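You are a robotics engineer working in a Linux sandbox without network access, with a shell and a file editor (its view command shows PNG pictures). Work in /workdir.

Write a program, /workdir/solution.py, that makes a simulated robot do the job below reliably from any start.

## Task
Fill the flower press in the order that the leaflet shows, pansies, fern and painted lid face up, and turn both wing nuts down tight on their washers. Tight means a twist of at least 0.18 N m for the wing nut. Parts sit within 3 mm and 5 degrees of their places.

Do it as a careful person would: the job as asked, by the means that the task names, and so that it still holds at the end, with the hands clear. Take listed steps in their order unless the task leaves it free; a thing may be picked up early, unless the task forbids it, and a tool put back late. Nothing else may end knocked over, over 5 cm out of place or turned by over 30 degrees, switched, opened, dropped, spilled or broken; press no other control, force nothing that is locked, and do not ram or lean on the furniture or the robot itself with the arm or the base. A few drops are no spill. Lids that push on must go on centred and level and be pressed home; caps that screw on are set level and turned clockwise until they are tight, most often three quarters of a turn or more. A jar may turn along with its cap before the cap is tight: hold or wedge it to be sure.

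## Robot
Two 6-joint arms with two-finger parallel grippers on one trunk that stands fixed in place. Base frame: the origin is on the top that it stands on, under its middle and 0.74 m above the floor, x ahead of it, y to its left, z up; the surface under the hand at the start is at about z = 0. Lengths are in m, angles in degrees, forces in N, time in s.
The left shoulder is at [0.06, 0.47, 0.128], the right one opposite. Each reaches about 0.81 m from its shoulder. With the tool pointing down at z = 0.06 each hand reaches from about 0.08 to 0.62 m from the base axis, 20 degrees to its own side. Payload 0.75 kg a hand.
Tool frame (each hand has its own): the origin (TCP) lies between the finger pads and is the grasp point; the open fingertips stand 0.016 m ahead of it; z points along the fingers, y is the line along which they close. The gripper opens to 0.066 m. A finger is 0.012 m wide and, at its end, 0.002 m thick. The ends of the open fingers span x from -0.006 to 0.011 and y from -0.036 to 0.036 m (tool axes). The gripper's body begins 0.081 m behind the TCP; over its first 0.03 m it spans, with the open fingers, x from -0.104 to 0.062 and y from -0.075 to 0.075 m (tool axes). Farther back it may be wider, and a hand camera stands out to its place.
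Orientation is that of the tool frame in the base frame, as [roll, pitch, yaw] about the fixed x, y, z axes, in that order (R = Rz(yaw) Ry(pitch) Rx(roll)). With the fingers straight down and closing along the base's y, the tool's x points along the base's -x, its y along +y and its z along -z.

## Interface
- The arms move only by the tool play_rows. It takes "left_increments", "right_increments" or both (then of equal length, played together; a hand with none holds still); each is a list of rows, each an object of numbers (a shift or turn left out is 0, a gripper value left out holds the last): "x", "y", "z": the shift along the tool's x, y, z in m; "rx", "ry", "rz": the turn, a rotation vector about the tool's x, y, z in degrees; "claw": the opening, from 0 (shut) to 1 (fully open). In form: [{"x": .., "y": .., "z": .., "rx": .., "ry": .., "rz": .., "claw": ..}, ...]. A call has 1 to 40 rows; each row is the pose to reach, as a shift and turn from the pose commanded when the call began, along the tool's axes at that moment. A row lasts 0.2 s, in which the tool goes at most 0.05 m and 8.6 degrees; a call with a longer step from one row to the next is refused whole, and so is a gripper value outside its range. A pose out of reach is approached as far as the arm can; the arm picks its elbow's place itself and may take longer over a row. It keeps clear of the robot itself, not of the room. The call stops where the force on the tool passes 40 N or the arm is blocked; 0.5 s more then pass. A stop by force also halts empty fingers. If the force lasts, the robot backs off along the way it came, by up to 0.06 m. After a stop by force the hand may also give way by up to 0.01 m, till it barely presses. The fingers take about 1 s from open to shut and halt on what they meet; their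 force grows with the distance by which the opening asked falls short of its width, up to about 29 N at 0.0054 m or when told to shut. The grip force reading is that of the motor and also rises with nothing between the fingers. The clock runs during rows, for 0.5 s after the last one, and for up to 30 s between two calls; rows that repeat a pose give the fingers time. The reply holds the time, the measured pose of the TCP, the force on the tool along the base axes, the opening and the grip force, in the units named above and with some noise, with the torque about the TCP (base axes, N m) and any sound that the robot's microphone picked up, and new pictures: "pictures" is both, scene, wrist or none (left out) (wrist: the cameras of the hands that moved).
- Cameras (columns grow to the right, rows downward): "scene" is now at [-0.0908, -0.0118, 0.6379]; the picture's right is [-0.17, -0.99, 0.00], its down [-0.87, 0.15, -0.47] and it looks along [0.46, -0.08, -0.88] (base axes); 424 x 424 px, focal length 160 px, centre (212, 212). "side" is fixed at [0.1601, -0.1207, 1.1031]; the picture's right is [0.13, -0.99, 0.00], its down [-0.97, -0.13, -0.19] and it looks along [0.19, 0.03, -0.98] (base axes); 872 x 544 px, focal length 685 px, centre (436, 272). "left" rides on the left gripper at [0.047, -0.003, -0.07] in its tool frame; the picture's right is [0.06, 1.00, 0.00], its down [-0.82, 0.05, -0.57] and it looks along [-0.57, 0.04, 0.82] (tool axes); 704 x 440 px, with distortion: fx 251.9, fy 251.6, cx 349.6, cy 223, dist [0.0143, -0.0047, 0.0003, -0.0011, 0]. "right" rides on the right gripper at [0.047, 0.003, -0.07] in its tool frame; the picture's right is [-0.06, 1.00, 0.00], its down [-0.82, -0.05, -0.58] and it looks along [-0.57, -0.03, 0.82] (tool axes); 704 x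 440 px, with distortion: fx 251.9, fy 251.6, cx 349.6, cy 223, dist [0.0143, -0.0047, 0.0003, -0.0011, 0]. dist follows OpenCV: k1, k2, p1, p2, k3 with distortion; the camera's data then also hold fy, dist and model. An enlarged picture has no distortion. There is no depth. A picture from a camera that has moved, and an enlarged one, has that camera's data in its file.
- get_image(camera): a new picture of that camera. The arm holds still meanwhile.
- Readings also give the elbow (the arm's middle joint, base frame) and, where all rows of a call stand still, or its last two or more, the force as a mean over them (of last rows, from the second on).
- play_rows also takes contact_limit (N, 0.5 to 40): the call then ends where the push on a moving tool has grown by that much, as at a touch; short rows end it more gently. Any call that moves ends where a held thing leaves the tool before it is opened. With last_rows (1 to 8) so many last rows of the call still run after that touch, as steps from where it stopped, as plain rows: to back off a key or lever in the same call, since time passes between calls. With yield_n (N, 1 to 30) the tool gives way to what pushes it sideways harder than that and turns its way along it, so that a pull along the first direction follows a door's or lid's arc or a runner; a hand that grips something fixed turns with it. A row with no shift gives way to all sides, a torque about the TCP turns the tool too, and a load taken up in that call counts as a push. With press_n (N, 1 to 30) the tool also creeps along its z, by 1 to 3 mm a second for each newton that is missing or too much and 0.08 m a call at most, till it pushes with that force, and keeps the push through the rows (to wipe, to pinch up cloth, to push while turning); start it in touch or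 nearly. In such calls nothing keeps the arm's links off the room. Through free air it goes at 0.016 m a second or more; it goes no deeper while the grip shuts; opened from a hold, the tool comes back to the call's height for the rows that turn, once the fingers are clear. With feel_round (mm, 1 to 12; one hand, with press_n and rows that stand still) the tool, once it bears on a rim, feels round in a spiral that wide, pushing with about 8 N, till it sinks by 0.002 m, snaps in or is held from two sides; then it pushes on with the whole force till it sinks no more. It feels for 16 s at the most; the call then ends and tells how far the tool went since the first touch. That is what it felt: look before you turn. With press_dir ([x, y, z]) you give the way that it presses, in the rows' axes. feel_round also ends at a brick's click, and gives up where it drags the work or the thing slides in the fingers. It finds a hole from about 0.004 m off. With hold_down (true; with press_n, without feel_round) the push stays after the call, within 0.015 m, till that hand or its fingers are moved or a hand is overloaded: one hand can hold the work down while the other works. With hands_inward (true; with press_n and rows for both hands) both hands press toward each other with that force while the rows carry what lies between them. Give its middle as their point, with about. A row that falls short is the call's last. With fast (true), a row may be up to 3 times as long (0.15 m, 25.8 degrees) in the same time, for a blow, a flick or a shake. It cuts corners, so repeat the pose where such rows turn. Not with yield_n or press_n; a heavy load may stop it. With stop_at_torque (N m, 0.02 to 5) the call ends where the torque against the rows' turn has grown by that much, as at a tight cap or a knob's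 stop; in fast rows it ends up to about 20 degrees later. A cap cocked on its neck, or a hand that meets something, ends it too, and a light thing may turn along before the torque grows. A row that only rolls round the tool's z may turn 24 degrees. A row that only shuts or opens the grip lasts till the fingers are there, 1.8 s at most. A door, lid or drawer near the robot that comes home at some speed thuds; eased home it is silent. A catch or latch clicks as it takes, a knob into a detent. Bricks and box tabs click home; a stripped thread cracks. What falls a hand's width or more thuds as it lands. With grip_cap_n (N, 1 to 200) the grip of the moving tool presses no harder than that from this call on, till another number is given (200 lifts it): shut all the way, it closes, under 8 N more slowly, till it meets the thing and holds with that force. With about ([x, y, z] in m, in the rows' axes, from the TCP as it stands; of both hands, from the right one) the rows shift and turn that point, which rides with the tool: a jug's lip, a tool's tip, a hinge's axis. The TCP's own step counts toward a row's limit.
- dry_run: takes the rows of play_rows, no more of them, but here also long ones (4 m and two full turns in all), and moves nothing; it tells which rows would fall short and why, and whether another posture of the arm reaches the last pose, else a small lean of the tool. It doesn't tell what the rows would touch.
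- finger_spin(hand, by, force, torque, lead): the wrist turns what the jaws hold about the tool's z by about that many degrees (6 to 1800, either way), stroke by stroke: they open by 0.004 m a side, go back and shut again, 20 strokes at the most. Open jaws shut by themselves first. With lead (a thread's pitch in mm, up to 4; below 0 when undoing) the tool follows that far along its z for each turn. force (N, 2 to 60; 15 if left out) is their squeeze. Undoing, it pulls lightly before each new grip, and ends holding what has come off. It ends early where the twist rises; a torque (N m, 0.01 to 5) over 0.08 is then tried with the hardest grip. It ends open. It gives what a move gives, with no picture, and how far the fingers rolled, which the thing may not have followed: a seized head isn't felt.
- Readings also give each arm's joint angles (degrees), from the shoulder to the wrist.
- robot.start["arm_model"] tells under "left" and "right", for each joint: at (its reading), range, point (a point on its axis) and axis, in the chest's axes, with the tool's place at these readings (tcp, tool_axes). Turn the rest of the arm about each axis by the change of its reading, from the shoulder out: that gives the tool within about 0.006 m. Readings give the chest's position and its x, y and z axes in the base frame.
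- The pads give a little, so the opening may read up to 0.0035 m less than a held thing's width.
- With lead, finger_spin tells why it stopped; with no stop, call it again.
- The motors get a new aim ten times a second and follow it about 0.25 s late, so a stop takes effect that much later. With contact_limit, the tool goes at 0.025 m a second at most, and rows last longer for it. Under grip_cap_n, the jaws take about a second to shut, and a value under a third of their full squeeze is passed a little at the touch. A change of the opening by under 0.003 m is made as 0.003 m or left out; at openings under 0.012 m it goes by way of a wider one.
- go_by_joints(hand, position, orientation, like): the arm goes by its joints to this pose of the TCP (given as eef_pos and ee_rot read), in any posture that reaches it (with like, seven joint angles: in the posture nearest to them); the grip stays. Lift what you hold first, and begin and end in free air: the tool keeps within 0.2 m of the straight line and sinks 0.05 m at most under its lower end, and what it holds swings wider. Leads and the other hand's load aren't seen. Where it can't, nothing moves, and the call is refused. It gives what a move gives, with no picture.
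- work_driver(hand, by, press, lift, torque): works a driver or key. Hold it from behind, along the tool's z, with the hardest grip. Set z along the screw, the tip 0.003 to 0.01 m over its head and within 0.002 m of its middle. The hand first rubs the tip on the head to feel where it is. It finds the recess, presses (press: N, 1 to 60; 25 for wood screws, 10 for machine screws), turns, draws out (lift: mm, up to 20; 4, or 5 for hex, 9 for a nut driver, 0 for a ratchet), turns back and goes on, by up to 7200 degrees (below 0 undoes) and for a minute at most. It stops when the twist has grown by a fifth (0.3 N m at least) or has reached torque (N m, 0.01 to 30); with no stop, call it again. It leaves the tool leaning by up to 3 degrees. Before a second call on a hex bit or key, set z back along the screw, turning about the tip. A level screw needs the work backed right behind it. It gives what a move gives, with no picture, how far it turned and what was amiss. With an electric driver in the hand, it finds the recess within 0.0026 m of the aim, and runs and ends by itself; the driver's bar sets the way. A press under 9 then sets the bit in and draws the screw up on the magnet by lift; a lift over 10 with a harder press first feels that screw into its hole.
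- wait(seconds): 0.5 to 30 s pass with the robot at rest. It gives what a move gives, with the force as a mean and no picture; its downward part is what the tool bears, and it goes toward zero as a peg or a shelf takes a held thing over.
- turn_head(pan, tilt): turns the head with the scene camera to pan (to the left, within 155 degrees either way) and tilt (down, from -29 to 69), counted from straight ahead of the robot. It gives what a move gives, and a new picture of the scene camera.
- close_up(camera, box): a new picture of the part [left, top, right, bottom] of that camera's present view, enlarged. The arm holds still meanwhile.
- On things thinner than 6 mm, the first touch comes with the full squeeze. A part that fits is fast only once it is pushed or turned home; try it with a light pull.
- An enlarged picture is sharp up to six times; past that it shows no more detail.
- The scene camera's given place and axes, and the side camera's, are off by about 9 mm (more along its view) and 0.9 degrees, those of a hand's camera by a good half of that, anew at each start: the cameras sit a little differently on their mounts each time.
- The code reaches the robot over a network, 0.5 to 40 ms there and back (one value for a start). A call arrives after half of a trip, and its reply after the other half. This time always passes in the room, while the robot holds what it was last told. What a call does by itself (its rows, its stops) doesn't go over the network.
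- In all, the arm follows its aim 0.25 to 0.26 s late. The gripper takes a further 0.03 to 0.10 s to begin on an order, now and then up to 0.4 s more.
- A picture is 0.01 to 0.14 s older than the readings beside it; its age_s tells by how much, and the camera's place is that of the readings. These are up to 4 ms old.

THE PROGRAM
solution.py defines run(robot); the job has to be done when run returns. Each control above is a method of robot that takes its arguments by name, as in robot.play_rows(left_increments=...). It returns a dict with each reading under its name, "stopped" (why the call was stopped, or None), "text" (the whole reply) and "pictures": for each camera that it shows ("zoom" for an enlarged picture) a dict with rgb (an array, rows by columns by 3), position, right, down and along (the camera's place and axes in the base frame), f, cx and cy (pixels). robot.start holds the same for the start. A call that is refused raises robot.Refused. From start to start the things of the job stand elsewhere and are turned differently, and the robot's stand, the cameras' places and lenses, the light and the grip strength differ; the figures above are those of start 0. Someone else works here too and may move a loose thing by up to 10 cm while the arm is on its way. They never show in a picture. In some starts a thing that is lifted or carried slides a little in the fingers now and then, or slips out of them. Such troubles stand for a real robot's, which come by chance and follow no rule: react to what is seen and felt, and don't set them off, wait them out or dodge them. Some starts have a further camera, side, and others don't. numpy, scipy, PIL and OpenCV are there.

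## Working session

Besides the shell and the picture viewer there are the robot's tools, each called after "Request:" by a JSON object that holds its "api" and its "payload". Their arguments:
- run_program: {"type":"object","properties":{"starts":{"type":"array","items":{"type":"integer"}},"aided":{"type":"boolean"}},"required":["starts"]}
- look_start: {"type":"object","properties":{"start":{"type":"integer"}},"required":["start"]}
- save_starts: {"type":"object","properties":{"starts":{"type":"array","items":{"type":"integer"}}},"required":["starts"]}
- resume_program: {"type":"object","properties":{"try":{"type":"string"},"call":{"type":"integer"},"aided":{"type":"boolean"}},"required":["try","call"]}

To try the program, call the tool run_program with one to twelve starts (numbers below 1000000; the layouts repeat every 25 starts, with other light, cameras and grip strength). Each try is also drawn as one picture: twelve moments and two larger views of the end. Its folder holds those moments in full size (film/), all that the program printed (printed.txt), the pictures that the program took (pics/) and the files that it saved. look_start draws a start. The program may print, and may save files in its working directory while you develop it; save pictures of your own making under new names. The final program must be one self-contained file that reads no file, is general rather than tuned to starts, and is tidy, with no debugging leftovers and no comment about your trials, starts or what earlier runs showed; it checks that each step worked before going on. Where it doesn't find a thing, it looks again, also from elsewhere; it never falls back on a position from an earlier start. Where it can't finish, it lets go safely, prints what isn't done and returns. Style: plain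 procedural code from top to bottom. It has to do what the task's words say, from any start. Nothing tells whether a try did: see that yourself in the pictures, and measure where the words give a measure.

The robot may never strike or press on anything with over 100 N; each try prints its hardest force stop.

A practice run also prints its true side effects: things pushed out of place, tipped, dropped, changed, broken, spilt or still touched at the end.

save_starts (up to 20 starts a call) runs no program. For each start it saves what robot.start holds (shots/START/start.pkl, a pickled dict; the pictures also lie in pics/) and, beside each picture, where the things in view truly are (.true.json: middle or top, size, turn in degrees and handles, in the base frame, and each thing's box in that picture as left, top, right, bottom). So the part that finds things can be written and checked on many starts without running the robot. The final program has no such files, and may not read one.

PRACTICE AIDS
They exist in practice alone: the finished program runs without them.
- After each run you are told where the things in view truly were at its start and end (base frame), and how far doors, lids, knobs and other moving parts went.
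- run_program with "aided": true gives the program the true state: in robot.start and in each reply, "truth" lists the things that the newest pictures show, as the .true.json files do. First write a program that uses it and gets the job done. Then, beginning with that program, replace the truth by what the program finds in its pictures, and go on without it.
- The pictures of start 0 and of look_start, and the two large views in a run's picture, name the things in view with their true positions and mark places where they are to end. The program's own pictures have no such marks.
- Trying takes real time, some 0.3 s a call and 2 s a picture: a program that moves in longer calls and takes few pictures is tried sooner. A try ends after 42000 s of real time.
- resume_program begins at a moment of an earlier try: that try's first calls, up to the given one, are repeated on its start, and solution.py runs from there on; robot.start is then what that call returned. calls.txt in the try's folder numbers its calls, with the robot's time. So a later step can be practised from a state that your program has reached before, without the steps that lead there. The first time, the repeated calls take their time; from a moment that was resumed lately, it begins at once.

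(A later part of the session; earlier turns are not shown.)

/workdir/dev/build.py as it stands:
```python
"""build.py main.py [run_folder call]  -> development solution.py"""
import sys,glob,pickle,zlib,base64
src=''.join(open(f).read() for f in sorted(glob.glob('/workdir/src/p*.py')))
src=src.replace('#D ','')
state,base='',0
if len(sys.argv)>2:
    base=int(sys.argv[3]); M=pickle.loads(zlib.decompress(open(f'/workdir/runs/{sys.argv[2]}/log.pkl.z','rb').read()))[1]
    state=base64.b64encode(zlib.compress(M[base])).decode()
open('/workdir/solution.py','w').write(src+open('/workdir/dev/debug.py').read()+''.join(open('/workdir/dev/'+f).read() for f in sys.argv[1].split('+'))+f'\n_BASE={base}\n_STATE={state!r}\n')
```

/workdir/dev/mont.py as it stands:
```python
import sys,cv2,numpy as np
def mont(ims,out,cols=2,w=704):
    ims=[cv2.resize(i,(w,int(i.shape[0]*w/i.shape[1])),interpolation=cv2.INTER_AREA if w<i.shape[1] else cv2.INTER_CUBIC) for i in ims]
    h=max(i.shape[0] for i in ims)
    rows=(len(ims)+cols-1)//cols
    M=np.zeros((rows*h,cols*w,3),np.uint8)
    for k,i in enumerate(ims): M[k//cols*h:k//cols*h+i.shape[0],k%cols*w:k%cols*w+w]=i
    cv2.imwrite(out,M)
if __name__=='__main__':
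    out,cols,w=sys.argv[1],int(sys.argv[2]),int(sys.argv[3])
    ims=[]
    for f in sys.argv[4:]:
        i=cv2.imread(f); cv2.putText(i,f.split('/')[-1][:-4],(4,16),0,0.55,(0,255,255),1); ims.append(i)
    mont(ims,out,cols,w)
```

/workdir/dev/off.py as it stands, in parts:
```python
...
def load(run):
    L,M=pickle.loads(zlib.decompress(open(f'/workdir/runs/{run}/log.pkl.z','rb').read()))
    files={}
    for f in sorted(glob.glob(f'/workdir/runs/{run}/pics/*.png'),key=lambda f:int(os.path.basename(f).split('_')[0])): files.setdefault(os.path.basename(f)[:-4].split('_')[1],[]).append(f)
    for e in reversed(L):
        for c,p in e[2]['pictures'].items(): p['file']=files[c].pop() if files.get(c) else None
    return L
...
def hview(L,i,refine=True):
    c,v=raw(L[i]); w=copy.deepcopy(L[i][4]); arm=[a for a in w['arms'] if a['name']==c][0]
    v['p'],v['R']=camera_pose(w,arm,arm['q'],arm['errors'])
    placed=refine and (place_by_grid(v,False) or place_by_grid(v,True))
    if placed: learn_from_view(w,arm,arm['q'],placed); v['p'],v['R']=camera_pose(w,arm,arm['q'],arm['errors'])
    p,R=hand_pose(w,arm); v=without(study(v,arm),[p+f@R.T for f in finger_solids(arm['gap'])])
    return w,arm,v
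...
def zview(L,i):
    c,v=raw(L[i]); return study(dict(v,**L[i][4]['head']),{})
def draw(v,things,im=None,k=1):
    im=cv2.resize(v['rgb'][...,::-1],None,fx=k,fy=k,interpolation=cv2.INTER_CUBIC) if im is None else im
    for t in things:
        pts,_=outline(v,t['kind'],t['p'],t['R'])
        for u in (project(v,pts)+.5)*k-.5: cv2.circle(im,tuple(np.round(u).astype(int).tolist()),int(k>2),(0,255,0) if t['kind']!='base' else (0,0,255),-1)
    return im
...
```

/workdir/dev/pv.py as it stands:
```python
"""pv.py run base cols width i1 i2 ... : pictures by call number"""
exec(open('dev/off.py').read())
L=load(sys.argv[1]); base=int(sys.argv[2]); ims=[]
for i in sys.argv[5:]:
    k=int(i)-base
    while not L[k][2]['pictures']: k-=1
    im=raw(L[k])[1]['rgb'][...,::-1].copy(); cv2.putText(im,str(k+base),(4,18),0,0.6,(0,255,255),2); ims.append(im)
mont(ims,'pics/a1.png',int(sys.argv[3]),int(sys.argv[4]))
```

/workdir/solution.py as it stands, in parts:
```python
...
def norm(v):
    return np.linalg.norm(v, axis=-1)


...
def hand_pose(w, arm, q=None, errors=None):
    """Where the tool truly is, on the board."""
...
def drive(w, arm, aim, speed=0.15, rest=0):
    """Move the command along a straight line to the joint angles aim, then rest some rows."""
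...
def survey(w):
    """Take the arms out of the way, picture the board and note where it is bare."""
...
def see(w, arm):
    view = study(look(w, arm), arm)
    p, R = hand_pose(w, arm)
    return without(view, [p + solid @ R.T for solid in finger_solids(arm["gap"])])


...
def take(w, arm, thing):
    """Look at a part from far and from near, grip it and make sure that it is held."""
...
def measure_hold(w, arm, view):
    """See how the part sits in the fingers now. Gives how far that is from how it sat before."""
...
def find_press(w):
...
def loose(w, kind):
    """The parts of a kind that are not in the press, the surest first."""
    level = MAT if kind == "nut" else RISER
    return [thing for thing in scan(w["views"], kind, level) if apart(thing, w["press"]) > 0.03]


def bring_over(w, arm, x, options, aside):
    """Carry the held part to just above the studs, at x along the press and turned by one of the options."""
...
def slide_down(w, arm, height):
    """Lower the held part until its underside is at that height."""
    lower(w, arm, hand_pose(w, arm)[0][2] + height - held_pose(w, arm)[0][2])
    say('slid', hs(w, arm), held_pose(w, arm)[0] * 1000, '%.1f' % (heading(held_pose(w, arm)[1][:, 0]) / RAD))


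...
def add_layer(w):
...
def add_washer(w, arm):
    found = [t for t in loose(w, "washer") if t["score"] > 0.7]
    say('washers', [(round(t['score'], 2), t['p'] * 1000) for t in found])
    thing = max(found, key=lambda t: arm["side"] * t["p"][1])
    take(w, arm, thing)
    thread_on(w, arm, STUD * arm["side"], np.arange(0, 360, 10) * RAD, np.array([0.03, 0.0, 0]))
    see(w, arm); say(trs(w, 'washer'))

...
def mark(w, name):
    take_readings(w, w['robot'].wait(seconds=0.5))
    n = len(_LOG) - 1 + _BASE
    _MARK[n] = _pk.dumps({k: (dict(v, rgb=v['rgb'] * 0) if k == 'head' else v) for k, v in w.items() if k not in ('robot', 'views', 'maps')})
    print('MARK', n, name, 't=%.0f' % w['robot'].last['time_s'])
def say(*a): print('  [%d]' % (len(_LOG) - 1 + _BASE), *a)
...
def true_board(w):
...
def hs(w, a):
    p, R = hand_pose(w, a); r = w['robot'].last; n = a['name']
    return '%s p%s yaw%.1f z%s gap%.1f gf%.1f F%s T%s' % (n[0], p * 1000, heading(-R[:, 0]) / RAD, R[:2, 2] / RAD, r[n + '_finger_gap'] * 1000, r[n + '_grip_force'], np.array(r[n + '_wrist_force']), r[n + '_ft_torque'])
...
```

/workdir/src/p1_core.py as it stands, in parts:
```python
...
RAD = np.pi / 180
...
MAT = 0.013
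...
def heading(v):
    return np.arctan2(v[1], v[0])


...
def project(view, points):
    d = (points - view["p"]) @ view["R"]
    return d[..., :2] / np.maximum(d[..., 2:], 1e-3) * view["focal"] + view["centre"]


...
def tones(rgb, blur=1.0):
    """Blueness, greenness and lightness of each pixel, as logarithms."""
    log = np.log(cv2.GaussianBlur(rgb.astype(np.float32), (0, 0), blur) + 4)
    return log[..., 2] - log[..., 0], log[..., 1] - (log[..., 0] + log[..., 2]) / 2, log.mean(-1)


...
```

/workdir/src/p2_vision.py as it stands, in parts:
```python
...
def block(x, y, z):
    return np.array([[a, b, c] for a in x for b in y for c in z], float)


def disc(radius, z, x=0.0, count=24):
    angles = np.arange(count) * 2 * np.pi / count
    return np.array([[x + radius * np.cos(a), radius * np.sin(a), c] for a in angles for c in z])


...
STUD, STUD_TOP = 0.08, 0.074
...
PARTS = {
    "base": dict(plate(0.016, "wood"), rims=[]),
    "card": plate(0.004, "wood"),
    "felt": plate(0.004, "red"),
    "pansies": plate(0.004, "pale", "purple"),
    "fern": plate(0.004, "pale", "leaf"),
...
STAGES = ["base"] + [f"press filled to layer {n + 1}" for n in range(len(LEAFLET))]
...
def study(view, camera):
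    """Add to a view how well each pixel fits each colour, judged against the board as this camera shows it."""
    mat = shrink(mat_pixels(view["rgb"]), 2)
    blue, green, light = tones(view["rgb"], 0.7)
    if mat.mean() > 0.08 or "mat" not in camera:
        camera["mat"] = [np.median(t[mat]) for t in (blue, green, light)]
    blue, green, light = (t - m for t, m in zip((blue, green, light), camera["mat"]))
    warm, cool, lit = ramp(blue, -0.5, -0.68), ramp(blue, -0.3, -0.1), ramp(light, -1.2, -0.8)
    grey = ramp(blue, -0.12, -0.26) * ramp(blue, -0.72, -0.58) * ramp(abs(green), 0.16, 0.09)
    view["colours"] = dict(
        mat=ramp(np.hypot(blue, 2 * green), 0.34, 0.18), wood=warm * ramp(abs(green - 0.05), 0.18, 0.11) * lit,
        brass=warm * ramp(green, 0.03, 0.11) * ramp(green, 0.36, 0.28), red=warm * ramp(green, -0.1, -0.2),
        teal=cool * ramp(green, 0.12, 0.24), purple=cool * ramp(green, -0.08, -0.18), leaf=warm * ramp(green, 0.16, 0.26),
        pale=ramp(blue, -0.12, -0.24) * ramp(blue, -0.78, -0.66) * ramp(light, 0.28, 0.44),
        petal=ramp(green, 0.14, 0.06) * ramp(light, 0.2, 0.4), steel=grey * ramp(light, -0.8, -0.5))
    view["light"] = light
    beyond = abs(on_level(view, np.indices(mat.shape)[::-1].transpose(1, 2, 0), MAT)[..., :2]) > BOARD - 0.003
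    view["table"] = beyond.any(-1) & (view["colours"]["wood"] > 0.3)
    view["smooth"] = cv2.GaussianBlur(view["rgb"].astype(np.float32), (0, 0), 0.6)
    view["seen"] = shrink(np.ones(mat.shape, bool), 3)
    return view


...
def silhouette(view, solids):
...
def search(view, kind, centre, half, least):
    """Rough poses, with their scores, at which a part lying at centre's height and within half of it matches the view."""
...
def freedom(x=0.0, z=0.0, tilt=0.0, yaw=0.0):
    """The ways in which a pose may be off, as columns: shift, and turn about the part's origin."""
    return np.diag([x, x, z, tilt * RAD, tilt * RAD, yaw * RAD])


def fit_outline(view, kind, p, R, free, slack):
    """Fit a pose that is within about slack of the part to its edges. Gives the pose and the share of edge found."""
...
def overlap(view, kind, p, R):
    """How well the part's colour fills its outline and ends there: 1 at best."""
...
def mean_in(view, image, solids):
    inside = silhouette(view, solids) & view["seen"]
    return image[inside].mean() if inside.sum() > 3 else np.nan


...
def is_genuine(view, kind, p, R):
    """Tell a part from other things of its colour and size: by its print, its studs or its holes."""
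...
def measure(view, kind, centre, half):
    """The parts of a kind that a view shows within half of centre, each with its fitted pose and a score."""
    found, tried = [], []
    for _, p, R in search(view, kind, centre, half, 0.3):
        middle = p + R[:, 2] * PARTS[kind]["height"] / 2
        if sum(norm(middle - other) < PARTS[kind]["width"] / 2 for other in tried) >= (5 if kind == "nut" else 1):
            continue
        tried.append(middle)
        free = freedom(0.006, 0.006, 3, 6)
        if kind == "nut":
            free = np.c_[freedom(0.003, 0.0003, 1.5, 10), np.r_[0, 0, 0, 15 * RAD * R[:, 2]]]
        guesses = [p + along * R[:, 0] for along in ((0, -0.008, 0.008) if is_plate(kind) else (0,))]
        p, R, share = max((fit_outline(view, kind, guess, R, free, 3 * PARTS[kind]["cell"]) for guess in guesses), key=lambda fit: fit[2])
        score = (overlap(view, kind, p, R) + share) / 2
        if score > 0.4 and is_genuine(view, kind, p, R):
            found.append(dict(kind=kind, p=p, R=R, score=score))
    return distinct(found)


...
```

```bash
cd /workdir && cat runs/016_start4/printed.txt | head -32; python3 dev/pv.py 016_start4 161 2 700 272 277
```

```text
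  [166] press ['0.96'] [-145.7  109.5   14.8] 90.4 [-144.8  111.2   50. ] y-90 t0
  [170] closer pansies 0.95 [  20.4 -240.    23. ] tilt 0 roll 0 [  19.5 -240.    23. ] y-180 t0
  [175] closer pansies 0.95 [  20.3 -240.    23. ] tilt 0 roll 0 [  19.5 -240.    23. ] y-180 t0
  [178] gripped r p[ -10.6 -240.1   34. ] yaw-0.2 z[-0.1 -0.2] gap53.2 gf12.0 F[2.5 0.5 6.7] T[0.1, 0.27, -0.07]
  [183] hold 0.96 moved 3.8 [-31.8   0.   12.8] z [1.  0.1] at [-98.4  89.8  94.5]
  [183] body 0.86 [-145.   111.5   13. ] 90.2
  [183] studs 0.82 [-144.9  111.5   13. ] 90.7 [-144.8  111.2   50. ] y-90 t0
  [184] over True r p[-144.9   80.   104.1] yaw90.6 z[ 0. -1.] gap53.2 gf12.0 F[ -3.  -11.9  -2.6] T[0.32, -0.01, 0.0] [-145.3  111.5   90.7] 90.6
  [185] slid r p[-145.    79.7   92.9] yaw90.6 z[-0. -1.] gap53.2 gf12.1 F[0.8 2.2 3.7] T[-0.3, 0.09, -0.02] [-145.4  111.2   79.5] 90.7
  [187] hold 0.92 moved 0.1 [-31.7   0.   12.8] z [1.  0.1] at [-145.5  110.9   79.3]
  [188] slid r p[-144.9   79.5   50.1] yaw90.5 z[ 0.1 -0.9] gap53.2 gf12.4 F[0.8 1.7 4.7] T[-0.29, 0.12, -0.01] [-145.2  111.    36.8] 90.5
  [192] seated 0.92 0.89 [-144.2  111.1   33.3] [ 0. -0.] [-144.8  111.2   36. ] y-89 t0 | [-144.8  111.2   50. ] y-90 t0
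MARK 193 layer t=338
  [198] press ['0.95'] [-145.7  109.5   16.7] 90.3 [-144.8  111.2   50. ] y-90 t0
  [202] closer felt 0.99 [  20.4 -156.1   23. ] tilt 0 roll 0 [  19.7 -156.    23. ] y-180 t0
  [207] closer felt 0.99 [  20.3 -155.9   23. ] tilt 0 roll 0 [  19.7 -156.    23. ] y-180 t0
  [214] gripped r p[ -10.4 -154.8   35. ] yaw-0.1 z[-0.1  0.3] gap53.2 gf13.0 F[-3.5 -1.2  3.7] T[0.09, -0.29, 0.02]
  [219] hold 0.99 moved 3.3 [-31.2  -0.4  13.9] z [1.1 0.3] at [-97.5  91.8  95.3]
  [219] body 0.90 [-144.4  111.7   13. ] 90.9
  [219] studs 0.80 [-144.8  111.5   13. ] 90.6 [-144.8  111.2   50. ] y-90 t0
  [221] over True r p[-144.8   80.6  106. ] yaw91.2 z[-0.3 -0.9] gap53.2 gf13.4 F[ -3.6 -12.4  -1.2] T[0.26, -0.11, 0.02] [-145.1  111.6   91.5] 90.5
  [222] slid r p[-144.5   81.2   92.3] yaw91.1 z[-0.3 -1.1] gap53.2 gf13.7 F[0.9 2.9 3.8] T[-0.31, 0.12, 0.0] [-144.8  112.2   77.8] 90.5
  [224] hold 0.95 moved 0.1 [-31.2  -0.4  13.9] z [1.1 0.3] at [-144.7  112.    77.5]
  [225] slid r p[-143.9   82.    54.4] yaw91.3 z[-0.4 -1.3] gap53.2 gf13.4 F[1.2 3.1 4.1] T[-0.26, 0.14, 0.0] [-144.3  112.9   39.7] 90.6
  [229] seated 0.89 0.96 [-144.3  112.8   36.9] [ 0.1 -0.1] [-144.8  112.2   40. ] y-90 t0 | [-144.8  111.2   50. ] y-90 t0
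MARK 230 layer t=392
  [234] press ['0.95', '0.59'] [-145.4  110.4   16.4] 90.0 [-144.8  111.2   50. ] y-90 t0
  [239] closer card 0.99 [ 20.1 324.1  23. ] tilt 0 roll 0 [ 20.1 324.   23. ] y-180 t0
  [244] closer card 0.99 [ 20.2 324.   23. ] tilt 0 roll 0 [ 20.1 324.   23. ] y-180 t0
  [247] gripped l p[ 53.8 323.9  33.8] yaw-179.8 z[ 0.1 -0. ] gap53.2 gf11.7 F[ 4.6 -4.3 11.5] T[0.41, 0.29, -0.01]
  [252] hold 0.99 moved 1.1 [-33.8  -0.2  13.6] z [-0.  -0.2] at [-98.6 131.6  94.6]
  [252] body 0.92 [-144.1  112.6   13. ] 90.6
```

View /workdir/pics/a1.png

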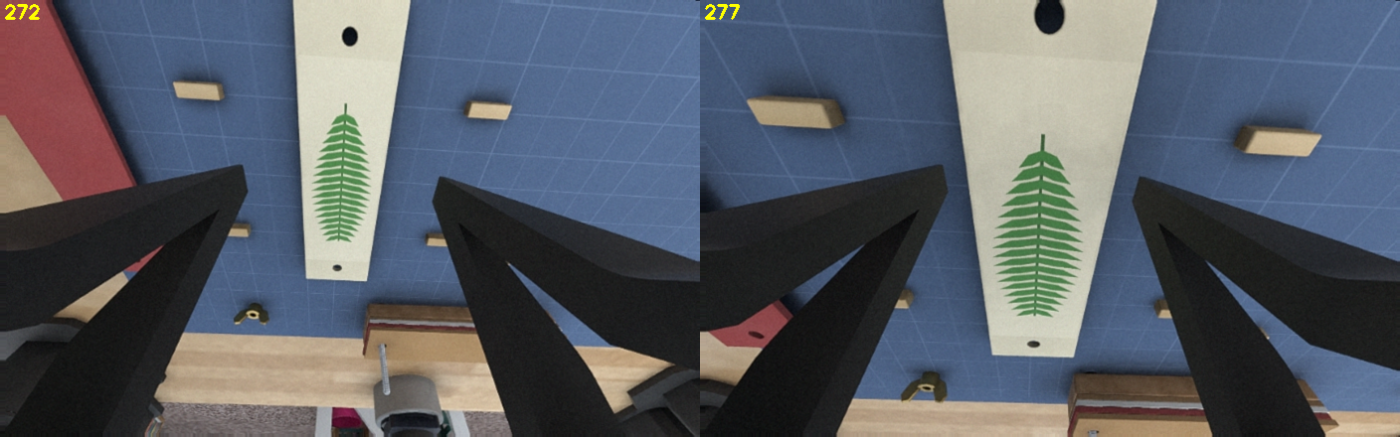

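```bash
cd /workdir && cat > dev/t19.py <<'EOF'
exec(open('dev/off.py').read())
L=load('016_start4')
for i in (272,277):
    w,arm,v=hview(L,i-161)
    p,R=np.array([0.02,0.24,0.021]),np.eye(3)
    print(arm['mat'], [(round(s,2),q*1000) for s,q,_ in search(v,'fern',p,0.012,0.3)[:2]])
    q,A,sh=fit_outline(v,'fern',p,R,freedom(0.006,0.006,3,6),0.006); print(q*1000,sh,overlap(v,'fern',q,A),is_genuine(v,'fern',q,A))
    mid=[q+block((-0.05,0.05),(-0.015,0.015),[0.004])@A.T]
    print('leaf',mean_in(v,v['colours']['leaf'],mid),'pale',mean_in(v,v['colours']['pale'],mid))
    b,g,l=(t-m for t,m in zip(tones(v['rgb'],0.7),arm['mat']))
    ins=silhouette(v,mid); lf=ins&(g>0.2); pl=ins&(g<0.12)
    for m in (lf,pl): print([np.round(np.percentile(t[m],[10,50,90]),2).tolist() for t in (b,g,l)])
EOF
python3 dev/t19.py
```

```text
[np.float32(0.5101843), np.float32(-0.028082848), np.float32(4.666568)] [(np.float32(0.82), array([ 20., 240.,  21.])), (np.float32(0.61), array([ 20., 240.,  21.]))]
[ 20.  240.   20.5] 1.0 0.87880844 True
leaf 0.22743881 pale 0.48954627
[[-0.59, -0.57, -0.54], [0.23, 0.38, 0.55], [-0.06, 0.12, 0.46]]
[[-0.61, -0.6, -0.59], [0.07, 0.07, 0.1], [0.67, 0.7, 0.71]]
[np.float32(0.5051341), np.float32(-0.027945757), np.float32(4.5666795)] [(np.float32(0.78), array([ 20., 240.,  21.])), (np.float32(0.58), array([ 20., 240.,  21.]))]
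[ 20.2 240.   20.5] 0.996732 0.86361176 False
leaf 0.11827213 pale 0.50172985
[[-0.57, -0.54, -0.5], [0.24, 0.45, 0.55], [-0.11, 0.01, 0.37]]
[[-0.61, -0.61, -0.59], [0.07, 0.07, 0.1], [0.63, 0.66, 0.69]]
```

```bash
cd /workdir && sed -i 's/leaf=warm \* ramp(green, 0.16, 0.26)/leaf=ramp(blue, -0.28, -0.42) * ramp(green, 0.16, 0.26)/; s/plate(0.016, "wood")/plate(0.0165, "wood")/' src/p2_vision.py && cat > dev/e10.py <<'EOF'
def main(w, resumed):
    while w['press']['kind'] != STAGES[-1]:
        survey(w); find_press(w)
        add_layer(w)
        mark(w, 'layer')
    for arm in w['arms']:
        survey(w); find_press(w)
        add_washer(w, arm)
        mark(w, 'washer')
EOF
python3 dev/build.py e10.py 016_start4 262 && python3 -m py_compile solution.py
```

```text
(no output)
```

Request:
{"api": "resume_program", "payload": {"try": "016_start4", "call": 262, "aided": true}}

```text
start 4: the program ran to its end; ended at 614 s after 112 calls; force stops 0; side effects: none; picture: runs/017_start4/film.png
truly, at the start (base frame, m): flower press base middle [0.435, -0.114, 0.05], turned -56.0 degrees; corrugated card middle [0.373, 0.04, 0.023], turned -179.0 degrees; pansy blotter middle [0.378, -0.356, 0.023], turned -179.0 degrees; felt pad middle [0.377, -0.272, 0.023], turned -179.0 degrees; corrugated card middle [0.371, 0.208, 0.023], turned -179.0 degrees; fern blotter middle [0.372, 0.124, 0.023], turned -179.0 degrees; felt pad middle [0.37, 0.292, 0.023], turned -179.0 degrees; corrugated card middle [0.381, -0.524, 0.023], turned -179.0 degrees; painted press lid middle [0.38, -0.44, 0.027], turned -179.0 degrees; thick washer middle [0.284, -0.022, 0.023], turned 91.0 degrees; thick washer middle [0.287, -0.212, 0.023], turned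 91.0 degrees; wing nut middle [0.195, -0.116, 0.02], turned 2.0 degrees; wing nut middle [0.206, 0.017, 0.02], turned 20.0 degrees; flower press project board middle [0.355, -0.116, 0.011], turned -89.0 degrees; flower press leaflet middle [0.675, -0.099, 0.133], turned -92.0 degrees; red cloth weight middle [0.663, 0.238, 0.05], turned 90.0 degrees
truly, at the end (base frame, m): flower press base middle [0.209, -0.007, 0.05], turned -89.0 degrees; corrugated card middle [0.21, -0.008, 0.032], turned 91.0 degrees; pansy blotter middle [0.21, -0.007, 0.036], turned -89.0 degrees; felt pad middle [0.21, -0.006, 0.04], turned -89.0 degrees; corrugated card middle [0.21, -0.007, 0.044], turned -89.0 degrees; fern blotter middle [0.21, -0.008, 0.048], turned -89.0 degrees; felt pad middle [0.21, -0.008, 0.052], turned 91.0 degrees; corrugated card middle [0.21, -0.008, 0.056], turned -89.0 degrees; painted press lid middle [0.38, -0.44, 0.027], turned -179.0 degrees; thick washer middle [0.284, -0.022, 0.023], turned 91.0 degrees; thick washer middle [0.287, -0.212, 0.023], turned 91.0 degrees; wing nut middle [0.224, -0.216, 0.023], turned 70.0 degrees; wing nut middle [0.216, 0.205, 0.023], turned 93.0 degrees; dress form middle [0.65, 0.62, 0.424], turned to -0.0 degrees (shut 0.0, open 360.0)
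truly, parts that move: dress form turns from 0 (shut) to 360 (open) degrees: -0 at the start, -0 to -0 on the way, -0 at the end
.7 [-30.1  -0.2  15.3] z [ 0.5 -0.3] at [-96.8 128.1  96. ]
  [319] body 0.99 [-145.   111.2   13. ] 89.8
  [319] studs 0.68 [-145.   111.8   13. ] 89.8 [-144.8  111.2   50. ] y-90 t0
  [321] over True l p[-144.5  141.8  108.3] yaw-90.0 z[-0.2  0.6] gap53.2 gf14.0 F[-0.3  2.8  0.3] T[-0.06, -0.1, -0.08] [-144.8  111.9   92.7] -90.4
  [322] slid l p[-145.5  141.5   95.1] yaw-89.5 z[-0.2  0.5] gap53.2 gf13.5 F[ 0.8 -1.1  4.1] T[0.26, 0.08, 0.07] [-145.5  111.6   79.6] -90.0
  [324] hold 0.96 moved 1.4 [-30.3  -0.1  15. ] z [ 1.1 -0.2] at [-145.6  111.6   79.5]
  [325] slid l p[-145.6  141.3   66.9] yaw-89.6 z[-0.2  0.6] gap53.2 gf12.6 F[ 1.4 -2.2  3.8] T[0.3, 0.09, 0.07] [-145.6  111.2   51.6] -90.0
  [329] seated 0.84 0.97 [-145.7  112.7   49.4] [0.  0.4] [-145.8  111.2   52. ] y90 t0 | [-144.8  111.2   50. ] y-90 t0
MARK 330 layer t=550
  [335] press ['0.96'] [-143.7  110.    12.6] 90.3 [-144.8  111.2   50. ] y-90 t0
  [339] closer card 0.99 [  20.5 -408.2   23. ] tilt 0 roll 0 [  20.3 -408.    23. ] y-180 t0
  [344] closer card 0.98 [  20.4 -408.1   23. ] tilt 0 roll 0 [  20.3 -408.    23. ] y-180 t0
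  [347] gripped r p[ -10.9 -408.1   34. ] yaw-0.0 z[ 0.  -0.1] gap53.2 gf14.1 F[0.5 0.9 6.3] T[0.03, 0.09, -0.01]
  [352] hold 1.00 moved 3.5 [-31.2   0.1  12.5] z [1.  0.1] at [-96.4  89.4  93.9]
  [352] body 0.89 [-145.   111.8   13. ] 90.0
  [352] studs 0.87 [-144.9  111.5   13. ] 90.6 [-144.8  111.2   50. ] y-90 t0
  [360] over False r p[-144.9   79.9  103.9] yaw90.5 z[-0.7 -1.1] gap53.2 gf13.8 F[ 2.8  9.7 -1.2] T[-0.06, -0.06, 0.05] [-145.4  110.8   90.8] 90.5
  [361] slid r p[-144.9   79.9   88.9] yaw90.4 z[-0.8 -1.3] gap53.2 gf13.0 F[ 0.4 -0.1  3.1] T[-0.11, 0.07, -0.01] [-145.3  110.7   75.7] 90.5
  [363] hold 0.93 moved 0.1 [-31.1   0.1  12.5] z [0.9 0.1] at [-145.5  110.8   75.7]
  [364] slid r p[-145.1   80.2   68.5] yaw90.4 z[-0.8 -1.4] gap53.2 gf13.4 F[ 2.2  5.5 11.6] T[-0.35, 0.32, 0.02] [-145.6  111.    55.2] 90.5
  [368] seated 0.87 0.98 [-144.   110.5   52.8] [ 0.5 -0.1] [-143.8  111.2   44. ] y-90 t0 | [-144.8  111.2   50. ] y-90 t0
MARK 369 layer t=609
Traceback (most recent call last):
  File "solution.py", line 1299, in run
    main(w, bool(_STATE))
    ~~~~^^^^^^^^^^^^^^^^^
  File "solution.py", line 1333, in main
    survey(w); find_press(w)
               ~~~~~~~~~~^^^
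  File "solution.py", line 1147, in find_press
    raise Setback("the head camera does not show the press")
<run_path>.Setback: the head camera does not show the press
```

```bash
cd /workdir && cat > dev/t19.py <<'EOF'
exec(open('dev/off.py').read())
L=load('017_start4')
ims=[]
for k in (-2,-1):
    v=zview(L,len(L)+k); w=L[k][4]; kind=w['press']['kind']
    for s,p,R in search(v,kind,w['press']['p'],0.05,0.3)[:1]:
        q,A,sh=fit_outline(v,kind,p,R,freedom(0.006,0.006,3,6),0.006)
        heights = (PARTS[kind]["height"] + 0.002, max(MAT + STUD_TOP - q[2] - 0.006, 0.018))
        print(s,q*1000,sh,overlap(v,kind,q,A),heights,[mean_in(v, v["colours"]["steel"], [q + disc(0.002, heights, x) @ A.T]) for x in (-STUD, STUD)])
        im=draw(v,[dict(kind=kind,p=q,R=A),dict(kind='studs',p=q,R=A)],k=3); c=(project(v,q)*3).astype(int); ims.append(im[max(c[1]-330,0):c[1]+170,max(c[0]-450,0):c[0]+450])
mont(ims,'pics/a1.png',2,700)
EOF
python3 dev/t19.py
```

```text
0.8922398 [-144.7  109.2   15.1] 1.0 0.9642112 (0.046500000000000014, np.float64(0.06592118633391855)) [np.float32(0.9694133), np.float32(0.8873701)]
0.5205493 [-142.3  108.1   11. ] 1.0 0.9551532 (0.046500000000000014, np.float64(0.06996275214985335)) [np.float32(0.89931804), nan]
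```

View /workdir/pics/a1.png

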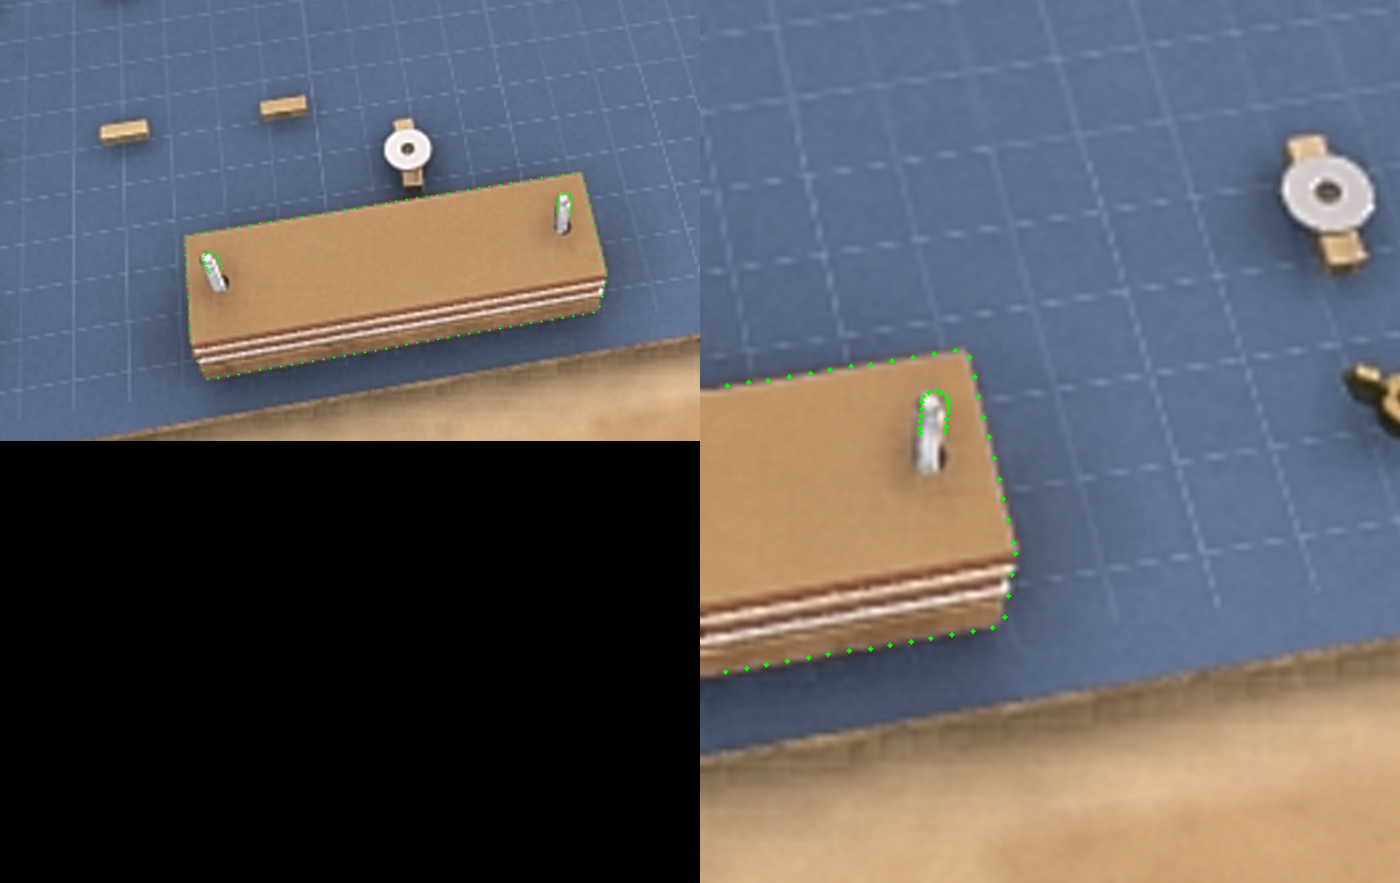

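```bash
cd /workdir && cat > dev/t19.py <<'EOF'
exec(open('dev/off.py').read())
L=load('017_start4')
v=zview(L,len(L)-2); w=L[-2][4]; kind=w['press']['kind']
for s,p,R in search(v,kind,np.array([0,0.22,MAT]),0.25,0.3)[:3]:
    print(s,p*1000,heading(R[:,0])/RAD)
    for al in (0,-0.008,0.008):
        q,A,sh=fit_outline(v,kind,p+al*R[:,0],R,freedom(0.006,0.006,3,6),0.006)
        heights = (PARTS[kind]["height"] + 0.002, max(MAT + STUD_TOP - q[2] - 0.006, 0.018))
        print('  ',q*1000,A[:2,2]/RAD,sh,overlap(v,kind,q,A),[mean_in(v, v["colours"]["steel"], [q + disc(0.002, heights, x) @ A.T]) for x in (-STUD, STUD)])
EOF
python3 dev/t19.py
```

```text
0.7669723 [-134.  112.   13.] 92.0
   [-134.6  109.4   15.5] [-0.1 -0.6] 0.55310524 0.42827958 [np.float32(0.28372502), np.float32(0.096097395)]
   [-134.6  108.8   15.6] [-0.1  0.1] 0.5411721 0.43199992 [np.float32(0.30594724), np.float32(0.11292666)]
   [-133.6  121.    13.1] [ 0. -0.] 0.399741 0.3456391 [np.float32(0.0), np.float32(0.26576996)]
0.76473457 [-134.  112.   13.] 88.0
   [-134.6  109.3   15.4] [-0.1 -0.4] 0.5537297 0.43033886 [np.float32(0.24471878), np.float32(0.098232895)]
   [-134.7  108.6   15.7] [-0.1  0.4] 0.5400803 0.43338048 [np.float32(0.30594724), np.float32(0.11292666)]
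   [-133.5  120.8   12.9] [-0.   0.4] 0.4000386 0.34665424 [np.float32(0.0), np.float32(0.260659)]
0.75833124 [-136.  112.   13.] 96.0
   [-136.8  109.7   13.1] [-0.2  0.1] 0.46078432 0.49225047 [np.float32(0.16590624), np.float32(0.8906756)]
   [-136.3  107.9   12.6] [-0.2  0.4] 0.46078432 0.4715531 [np.float32(0.20559844), np.float32(0.58630264)]
   [-137.   121.    12.5] [-0.3  0.2] 0.38299105 0.4407259 [np.float32(0.13781208), np.float32(0.14452875)]
```

```bash
cd /workdir && python3 - <<'EOF'
p=open('src/p2_vision.py').read()
p=p.replace('''        free = freedom(0.006, 0.006, 3, 6)
        if kind == "nut":''','''        free = freedom(0.006, 0.006, 3, 6)
        if kind in STAGES:
            _, p, R = (search(view, kind, p, 0.02, 0.3) + [(0, p, R)])[0]
        if kind == "nut":''')
open('src/p2_vision.py','w').write(p)
EOF
python3 dev/build.py e10.py 017_start4 369 && python3 -m py_compile solution.py
```

```text
(no output)
```

Request:
{"api": "resume_program", "payload": {"try": "017_start4", "call": 369, "aided": true}}

```text
start 4: the program ran to its end; ended at 775 s after 106 calls; force stops 0; side effects: none; picture: runs/018_start4/film.png
truly, at the start (base frame, m): flower press base middle [0.435, -0.114, 0.05], turned -56.0 degrees; corrugated card middle [0.373, 0.04, 0.023], turned -179.0 degrees; pansy blotter middle [0.378, -0.356, 0.023], turned -179.0 degrees; felt pad middle [0.377, -0.272, 0.023], turned -179.0 degrees; corrugated card middle [0.371, 0.208, 0.023], turned -179.0 degrees; fern blotter middle [0.372, 0.124, 0.023], turned -179.0 degrees; felt pad middle [0.37, 0.292, 0.023], turned -179.0 degrees; corrugated card middle [0.381, -0.524, 0.023], turned -179.0 degrees; painted press lid middle [0.38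, -0.44, 0.027], turned -179.0 degrees; thick washer middle [0.284, -0.022, 0.023], turned 91.0 degrees; thick washer middle [0.287, -0.212, 0.023], turned 91.0 degrees; wing nut middle [0.195, -0.116, 0.02], turned 2.0 degrees; wing nut middle [0.206, 0.017, 0.02], turned 20.0 degrees; flower press project board middle [0.355, -0.116, 0.011], turned -89.0 degrees; flower press leaflet middle [0.675, -0.099, 0.133], turned -92.0 degrees; red cloth weight middle [0.663, 0.238, 0.05], turned 90.0 degrees
truly, at the end (base frame, m): flower press base middle [0.209, -0.007, 0.05], turned -89.0 degrees; corrugated card middle [0.21, -0.008, 0.032], turned 91.0 degrees; pansy blotter middle [0.21, -0.008, 0.036], turned -89.0 degrees; felt pad middle [0.21, -0.006, 0.04], turned -89.0 degrees; corrugated card middle [0.21, -0.007, 0.044], turned -89.0 degrees; fern blotter middle [0.21, -0.008, 0.048], turned -89.0 degrees; felt pad middle [0.21, -0.008, 0.051], turned 91.0 degrees; corrugated card middle [0.21, -0.008, 0.055], turned -89.0 degrees; painted press lid middle [0.208, -0.007, 0.063], turned -89.0 degrees; thick washer middle [0.208, 0.073, 0.071], turned 2.0 degrees; thick washer middle [0.211, -0.087, 0.071], turned -179.0 degrees; wing nut middle [0.224, -0.216, 0.023], turned 70.0 degrees; wing nut middle [0.216, 0.205, 0.023], turned 93.0 degrees; flower press project board middle [0.355, -0.116, 0.011], turned -89.0 degrees; dress form middle [0.65, 0.62, 0.424], turned to -0.0 degrees (shut 0.0, open 360.0)
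truly, parts that move: dress form turns from 0 (shut) to 360 (open) degrees: -0 at the start, -0 to -0 on the way, -0 at the end
1] 90.4 [-144.8  111.2   50. ] y-90 t0
  [408] washers [(np.float32(0.84), array([-70.1, -97.4,  21.4])), (np.float32(0.79), array([-70. ,  93.5,  21.3]))]
  [412] closer washer 0.90 [-69.9  95.1  22.5] tilt 0 roll 0 [-70.   95.2  23. ] y90 t0
  [417] closer washer 0.92 [-69.9  95.   22.5] tilt 0 roll 0 [-70.   95.2  23. ] y90 t0
  [421] gripped l p[-68.4  95.6  32.3] yaw-0.2 z[-0.1  0.4] gap23.2 gf11.6 F[-5.2 14.7 -0.1] T[-0.34, -0.03, 0.02]
  [426] hold 0.97 moved 0.9 [ 0.8 -0.  12. ] z [ 1.8 -0.1] at [-145.   219.8   96.2]
  [426] body 0.95 [-145.2  110.7   13. ] 89.8
  [426] studs 0.84 [-144.5  111.    13. ] 90.3 [-144.8  111.2   50. ] y-90 t0
  [430] over True l p[-145.   189.7  104.9] yaw-90.1 z[0.4 2. ] gap23.2 gf11.0 F[-3.4  9.4 -2.1] T[-0.31, -0.03, 0.04] [-144.9  190.9   93. ] -89.9
  [431] slid l p[-145.   189.4   90.9] yaw-90.1 z[0.3 2.1] gap23.2 gf11.3 F[ 0.1 -0.8  4.2] T[0.35, 0.06, -0.01] [-145.   190.6   78.9] -89.8
  [433] hold 0.97 moved 0.8 [ 0.9  0.  12. ] z [-1.7 -0.1] at [-144.8  191.    78.6]
  [434] slid l p[-144.7  189.4   85.7] yaw-90.2 z[0.3 2.1] gap23.2 gf11.0 F[ 0.5 -1.5  8.2] T[0.35, 0.1, -0.01] [-144.7  190.7   73.7] -90.3
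  [438] [-144.7  191.2   71. ] y1 t0 [-69.5 -94.8  23. ] y90 t0
MARK 439 washer t=720
  [444] press ['0.93'] [-143.6  109.4   13.4] 90.4 [-144.8  111.2   50. ] y-90 t0
  [444] washers [(np.float32(0.83), array([-70.1, -97.5,  21.3]))]
  [448] closer washer 0.90 [-69.9 -95.1  22.5] tilt 0 roll 0 [-69.5 -94.8  23. ] y90 t0
  [453] closer washer 0.92 [-69.9 -95.   22.5] tilt 0 roll 0 [-69.5 -94.8  23. ] y90 t0
  [458] gripped r p[-67.4 -95.4  35.6] yaw0.1 z[ 0.2 -0. ] gap23.2 gf10.3 F[0.3 0.2 7.6] T[-0.19, 0.1, 0.02]
  [463] hold 0.80 moved 1.6 [ 2.2 -0.1 15.5] z [6.9 0. ] at [-143.    -0.6   95.4]
  [463] body 0.81 [-145.4  112.5   13. ] 90.8
  [463] studs 0.89 [-144.8  111.4   13. ] 90.4 [-144.8  111.2   50. ] y-90 t0
  [466] over True r p[-144.2   35.3  106.8] yaw90.7 z[ 0.8 -7.4] gap23.2 gf11.0 F[-2.2 -6.9 -1.4] T[0.32, -0.03, -0.02] [-143.9   31.2   91.7] 90.5
  [467] slid r p[-143.7   35.    93.8] yaw90.8 z[ 0.7 -7.2] gap23.2 gf10.6 F[0.2 1.7 3.6] T[-0.3, 0.09, -0.01] [-143.5   30.9   78.7] 90.5
  [469] hold 0.82 moved 1.1 [ 2.   0.1 15.5] z [2.3 0.2] at [-143.6   31.2   78.4]
  [470] slid r p[-143.8   35.4   86.9] yaw90.8 z[ 0.7 -7.3] gap23.2 gf10.9 F[0.4 2.3 3.3] T[-0.26, 0.12, -0.06] [-143.6   31.5   71.8] 90.5
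  [474] [-144.7  191.2   71. ] y1 t0 [-143.8   31.2   71. ] y-180 t0
MARK 475 washer t=775
```

```bash
cd /workdir && cat > dev/e11.py <<'EOF'
def nutstate(w, a, label):
    r = w['robot']; T = r.last.get('truth') or r.truth
    o, R = true_board(w); p = hand_pose(w, a)[0]
    N = sorted([(R.T @ (np.array(t['centre']) - o), t['yaw'], t['tilt']) for t in T if 'wing nut' in t['name']], key=lambda t: norm(t[0] - p))[:1]
    B = [(R.T @ (np.array(t['centre']) - o) * 1000, t['yaw']) for t in T if 'press base' in t['name']]
    say(label, hs(w, a), 'q5 %.0f' % (a['q'][5] / RAD), [(n[0] * 1000, n[1], n[2]) for n in N], B, r.last.get('sound', ''))
def main(w, resumed):
    a = w['arms'][0]
    survey(w); find_press(w)
    t = max(loose(w, 'nut')[:2], key=lambda t: t['p'][1])
    take(w, a, t)
    R = a['held']['R']
    bring_over(w, a, STUD, np.array([0, np.pi]) + np.pi / 2 + 60 * RAD, np.array([0.03, 0, 0]))
    see(w, a); nutstate(w, a, 'over')
    mark(w, 'over')
    for z in (0.087, 0.085, 0.082):
        slide_down(w, a, z); v = see(w, a); measure_hold(w, a, v); nutstate(w, a, 'down')
    mark(w, 'on')
    for k in range(3):
        aim = a['aim'].copy(); aim[5] += 45 * RAD
        drive(w, a, aim); see(w, a); nutstate(w, a, 'turn')
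    print(w['robot'].last['text'])
EOF
python3 dev/build.py e11.py 018_start4 475 && python3 -m py_compile solution.py
```

```text
(no output)
```

Request:
{"api": "resume_program", "payload": {"try": "018_start4", "call": 475, "aided": true}}

```text
start 4: the program ran to its end; ended at 852 s after 52 calls; force stops 0; side effects: press nut2 is still touched; picture: runs/019_start4/film.png
truly, at the start (base frame, m): flower press base middle [0.435, -0.114, 0.05], turned -56.0 degrees; corrugated card middle [0.373, 0.04, 0.023], turned -179.0 degrees; pansy blotter middle [0.378, -0.356, 0.023], turned -179.0 degrees; felt pad middle [0.377, -0.272, 0.023], turned -179.0 degrees; corrugated card middle [0.371, 0.208, 0.023], turned -179.0 degrees; fern blotter middle [0.372, 0.124, 0.023], turned -179.0 degrees; felt pad middle [0.37, 0.292, 0.023], turned -179.0 degrees; corrugated card middle [0.381, -0.524, 0.023], turned -179.0 degrees; painted press lid middle [0.38, -0.44, 0.027], turned -179.0 degrees; thick washer middle [0.284, -0.022, 0.023], turned 91.0 degrees; thick washer middle [0.287, -0.212, 0.023], turned 91.0 degrees; wing nut middle [0.195, -0.116, 0.02], turned 2.0 degrees; wing nut middle [0.206, 0.017, 0.02], turned 20.0 degrees; flower press project board middle [0.355, -0.116, 0.011], turned -89.0 degrees; flower press leaflet middle [0.675, -0.099, 0.133], turned -92.0 degrees; red cloth weight middle [0.663, 0.238, 0.05], turned 90.0 degrees
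truly, at the end (base frame, m): flower press base middle [0.208, -0.007, 0.05], turned -88.0 degrees; corrugated card middle [0.209, -0.008, 0.032], turned 92.0 degrees; pansy blotter middle [0.209, -0.008, 0.036], turned -88.0 degrees; felt pad middle [0.209, -0.006, 0.04], turned -88.0 degrees; corrugated card middle [0.209, -0.008, 0.044], turned -88.0 degrees; fern blotter middle [0.209, -0.008, 0.048], turned -88.0 degrees; felt pad middle [0.209, -0.008, 0.052], turned 92.0 degrees; corrugated card middle [0.209, -0.008, 0.056], turned -88.0 degrees; painted press lid middle [0.207, -0.007, 0.064], turned -88.0 degrees; thick washer middle [0.206, 0.073, 0.071], turned 3.0 degrees; thick washer middle [0.211, -0.087, 0.071], turned -178.0 degrees; wing nut middle [0.224, -0.216, 0.023], turned 70.0 degrees; wing nut middle [0.206, 0.073, 0.089], turned -153.0 degrees; flower press project board middle [0.355, -0.116, 0.011], turned -89.0 degrees
truly, parts that move: dress form turns from 0 (shut) to 360 (open) degrees: -0 at the start, -0 to -0 on the way, -0 at the end
7.8] yaw-118.5 z[-0.9  2.3] gap34.0 gf12.8 F[-0.4 -0.9  3.6] T[0.26, 0.14, -0.01] q5 49 [(array([-145.7,  191.2,   97. ]), -28.0, 3)] [(array([-144.8,  111.2,   50. ]), -89.0)] 
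  [512] slid l p[-145.9  190.8  105.2] yaw-118.5 z[-0.9  2.4] gap34.0 gf12.7 F[-0.2  0.3  3. ] T[0.31, 0.18, -0.01] [-145.1  190.8   84.5] -119.7
  [514] hold 0.75 moved 0.7 [ 0.1  1.5 20.2] z [ 1.4 -4. ] at [-144.8  190.9   84.6]
  [514] down l p[-145.9  190.7  104.9] yaw-118.5 z[-0.9  2.4] gap34.0 gf12.5 F[0.3 0.4 3.4] T[0.32, 0.18, 0.03] q5 49 [(array([-145.7,  190.2,   94. ]), -28.0, 4)] [(array([-144.8,  111.2,   50. ]), -89.0)] 
  [515] slid l p[-145.9  190.7  102. ] yaw-118.5 z[-0.8  2.4] gap34.0 gf11.8 F[0.  0.1 3.7] T[0.31, 0.15, 0.02] [-144.8  190.9   81.7] -119.4
  [517] hold 0.77 moved 0.8 [ 0.5  1.7 19.9] z [ 0.3 -4.7] at [-144.5  191.1   81.8]
  [517] down l p[-145.9  190.6  101.7] yaw-118.5 z[-0.8  2.3] gap34.0 gf12.5 F[0.  0.1 4.2] T[0.3, 0.14, 0.0] q5 49 [(array([-145.7,  190.2,   91. ]), -28.0, 4)] [(array([-144.8,  111.2,   50. ]), -89.0)] 
MARK 518 on t=842
  [521] turn l p[-146.   191.4   98. ] yaw-163.2 z[-1.1  2.8] gap33.2 gf13.2 F[-1.6  4.1  0.6] T[0.04, -0.1, 0.0] q5 93 [(array([-145.7,  191.2,   89. ]), -72.0, 0)] [(array([-144.8,  111.2,   50. ]), -89.0)] 
  [524] turn l p[-146.3  191.4   97.5] yaw151.8 z[-1.1  3. ] gap33.2 gf13.3 F[ 0.1 -0.1  0.1] T[0.2, -0.04, 0.03] q5 138 [(array([-146.7,  191.3,   89. ]), -116.0, 0)] [(array([-145.8,  111.2,   50. ]), -88.0)] 
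  [527] turn l p[-146.5  191.3   97.3] yaw115.0 z[-1.1  3. ] gap33.0 gf12.5 F[0.2 0.7 2.4] T[0.24, 0.05, 0.04] q5 175 [(array([-146.7,  191.3,   89. ]), -153.0, 1)] [(array([-145.8,  111.2,   50. ]), -88.0)] 
time_s: 851.6
left_eef_pos: [0.2046, 0.0695, 0.0966]
left_ee_rot: [-179.0, 2.4, -66.0]
left_wrist_force: [0.2, 0.7, 2.4]
left_mean force: [0.26, 0.59, 2.07]
left_ft_torque: [0.24, 0.05, 0.04]
left_finger_gap: 0.033
left_grip_force: 12.5
left_joint angles: [70.5, 18.3, 0.0, 90.8, -0.8, 73.3, -175.2]
left_elbow: [0.11, 0.328, 0.3938]
right_eef_pos: [0.2405, -0.4706, 0.3261]
right_ee_rot: [179.8, -0.6, 179.9]
right_wrist_force: [0.2, 0.5, 0.9]
right_mean force: [0.27, 0.04, 0.06]
right_ft_torque: [-0.03, 0.0, 0.02]
right_finger_gap: 0.0382
right_grip_force: 0.1
right_joint angles: [-0.4, -29.8, 0.0, 98.7, 0.2, 111.7, -0.3]
right_elbow: [-0.0371, -0.4691, 0.4181]
chest position: [-0.0, -0.0001, 0.1281]
chest axes: [[1.0, 0.0, 0.0], [0.0, 1.0, 0.0], [0.0, 0.0, 1.0]]
head pan, tilt: [-8.0, 55.1]
```

```bash
cd /workdir && head -18 runs/019_start4/printed.txt; python3 dev/pv.py 019_start4 475 2 700 490 502 508 517 521 527
```

```text
  [480] press ['0.92'] [-143.6  109.4   13.3] 90.4 [-144.8  111.2   50. ] y-90 t0
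  [484] closer nut 0.70 [-134.7  323.2   22.9] tilt 0 roll 0 [-134.9  323.1   23. ] y92 t0
  [489] closer nut 0.63 [-134.6  323.    22.9] tilt 0 roll 0 [-134.9  323.1   23. ] y92 t0
  [496] gripped l p[-134.1  321.5   33.9] yaw2.2 z[-0.1 -0.3] gap34.0 gf12.7 F[-0.3 -0.8  4.9] T[0.14, 0.1, -0.08]
  [501] hold 0.72 moved 2.2 [-0.5  1.  21. ] z [ 1.8 -1.7] at [-129.   213.2   98.4]
  [501] body 0.97 [-145.   110.7   13. ] 90.1
  [501] studs 0.81 [-144.9  111.4   13. ] 90.0 [-144.8  111.2   50. ] y-90 t0
  [505] over True l p[-145.1  191.   111.8] yaw-118.6 z[-0.9  2.4] gap34.0 gf12.4 F[-0.6  3.5 -0.3] T[-0.31, -0.01, 0.0] [-144.8  190.9   90.7] -120.1
  [507] over l p[-145.2  191.   111.8] yaw-118.5 z[-0.9  2.4] gap34.0 gf12.9 F[-1.   3.1 -0.3] T[-0.29, 0.0, 0.01] q5 49 [(array([-144.7,  191.2,  101. ]), -28.0, 3)] [(array([-144.8,  111.2,   50. ]), -89.0)] 
MARK 508 over t=832
  [509] slid l p[-145.9  190.6  108.1] yaw-118.4 z[-0.9  2.3] gap34.0 gf13.3 F[ 0.6 -1.2  4. ] T[0.28, 0.13, 0.0] [-145.6  190.5   87.1] -120.0
  [511] hold 0.78 moved 0.9 [-0.2  1.4 20.6] z [ 1.6 -3.1] at [-145.2  190.9   87.1]
  [511] down l p[-146.   190.9  107.8] yaw-118.5 z[-0.9  2.3] gap34.0 gf12.8 F[-0.4 -0.9  3.6] T[0.26, 0.14, -0.01] q5 49 [(array([-145.7,  191.2,   97. ]), -28.0, 3)] [(array([-144.8,  111.2,   50. ]), -89.0)] 
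  [512] slid l p[-145.9  190.8  105.2] yaw-118.5 z[-0.9  2.4] gap34.0 gf12.7 F[-0.2  0.3  3. ] T[0.31, 0.18, -0.01] [-145.1  190.8   84.5] -119.7
  [514] hold 0.75 moved 0.7 [ 0.1  1.5 20.2] z [ 1.4 -4. ] at [-144.8  190.9   84.6]
  [514] down l p[-145.9  190.7  104.9] yaw-118.5 z[-0.9  2.4] gap34.0 gf12.5 F[0.3 0.4 3.4] T[0.32, 0.18, 0.03] q5 49 [(array([-145.7,  190.2,   94. ]), -28.0, 4)] [(array([-144.8,  111.2,   50. ]), -89.0)] 
  [515] slid l p[-145.9  190.7  102. ] yaw-118.5 z[-0.8  2.4] gap34.0 gf11.8 F[0.  0.1 3.7] T[0.31, 0.15, 0.02] [-144.8  190.9   81.7] -119.4
  [517] hold 0.77 moved 0.8 [ 0.5  1.7 19.9] z [ 0.3 -4.7] at [-144.5  191.1   81.8]
```

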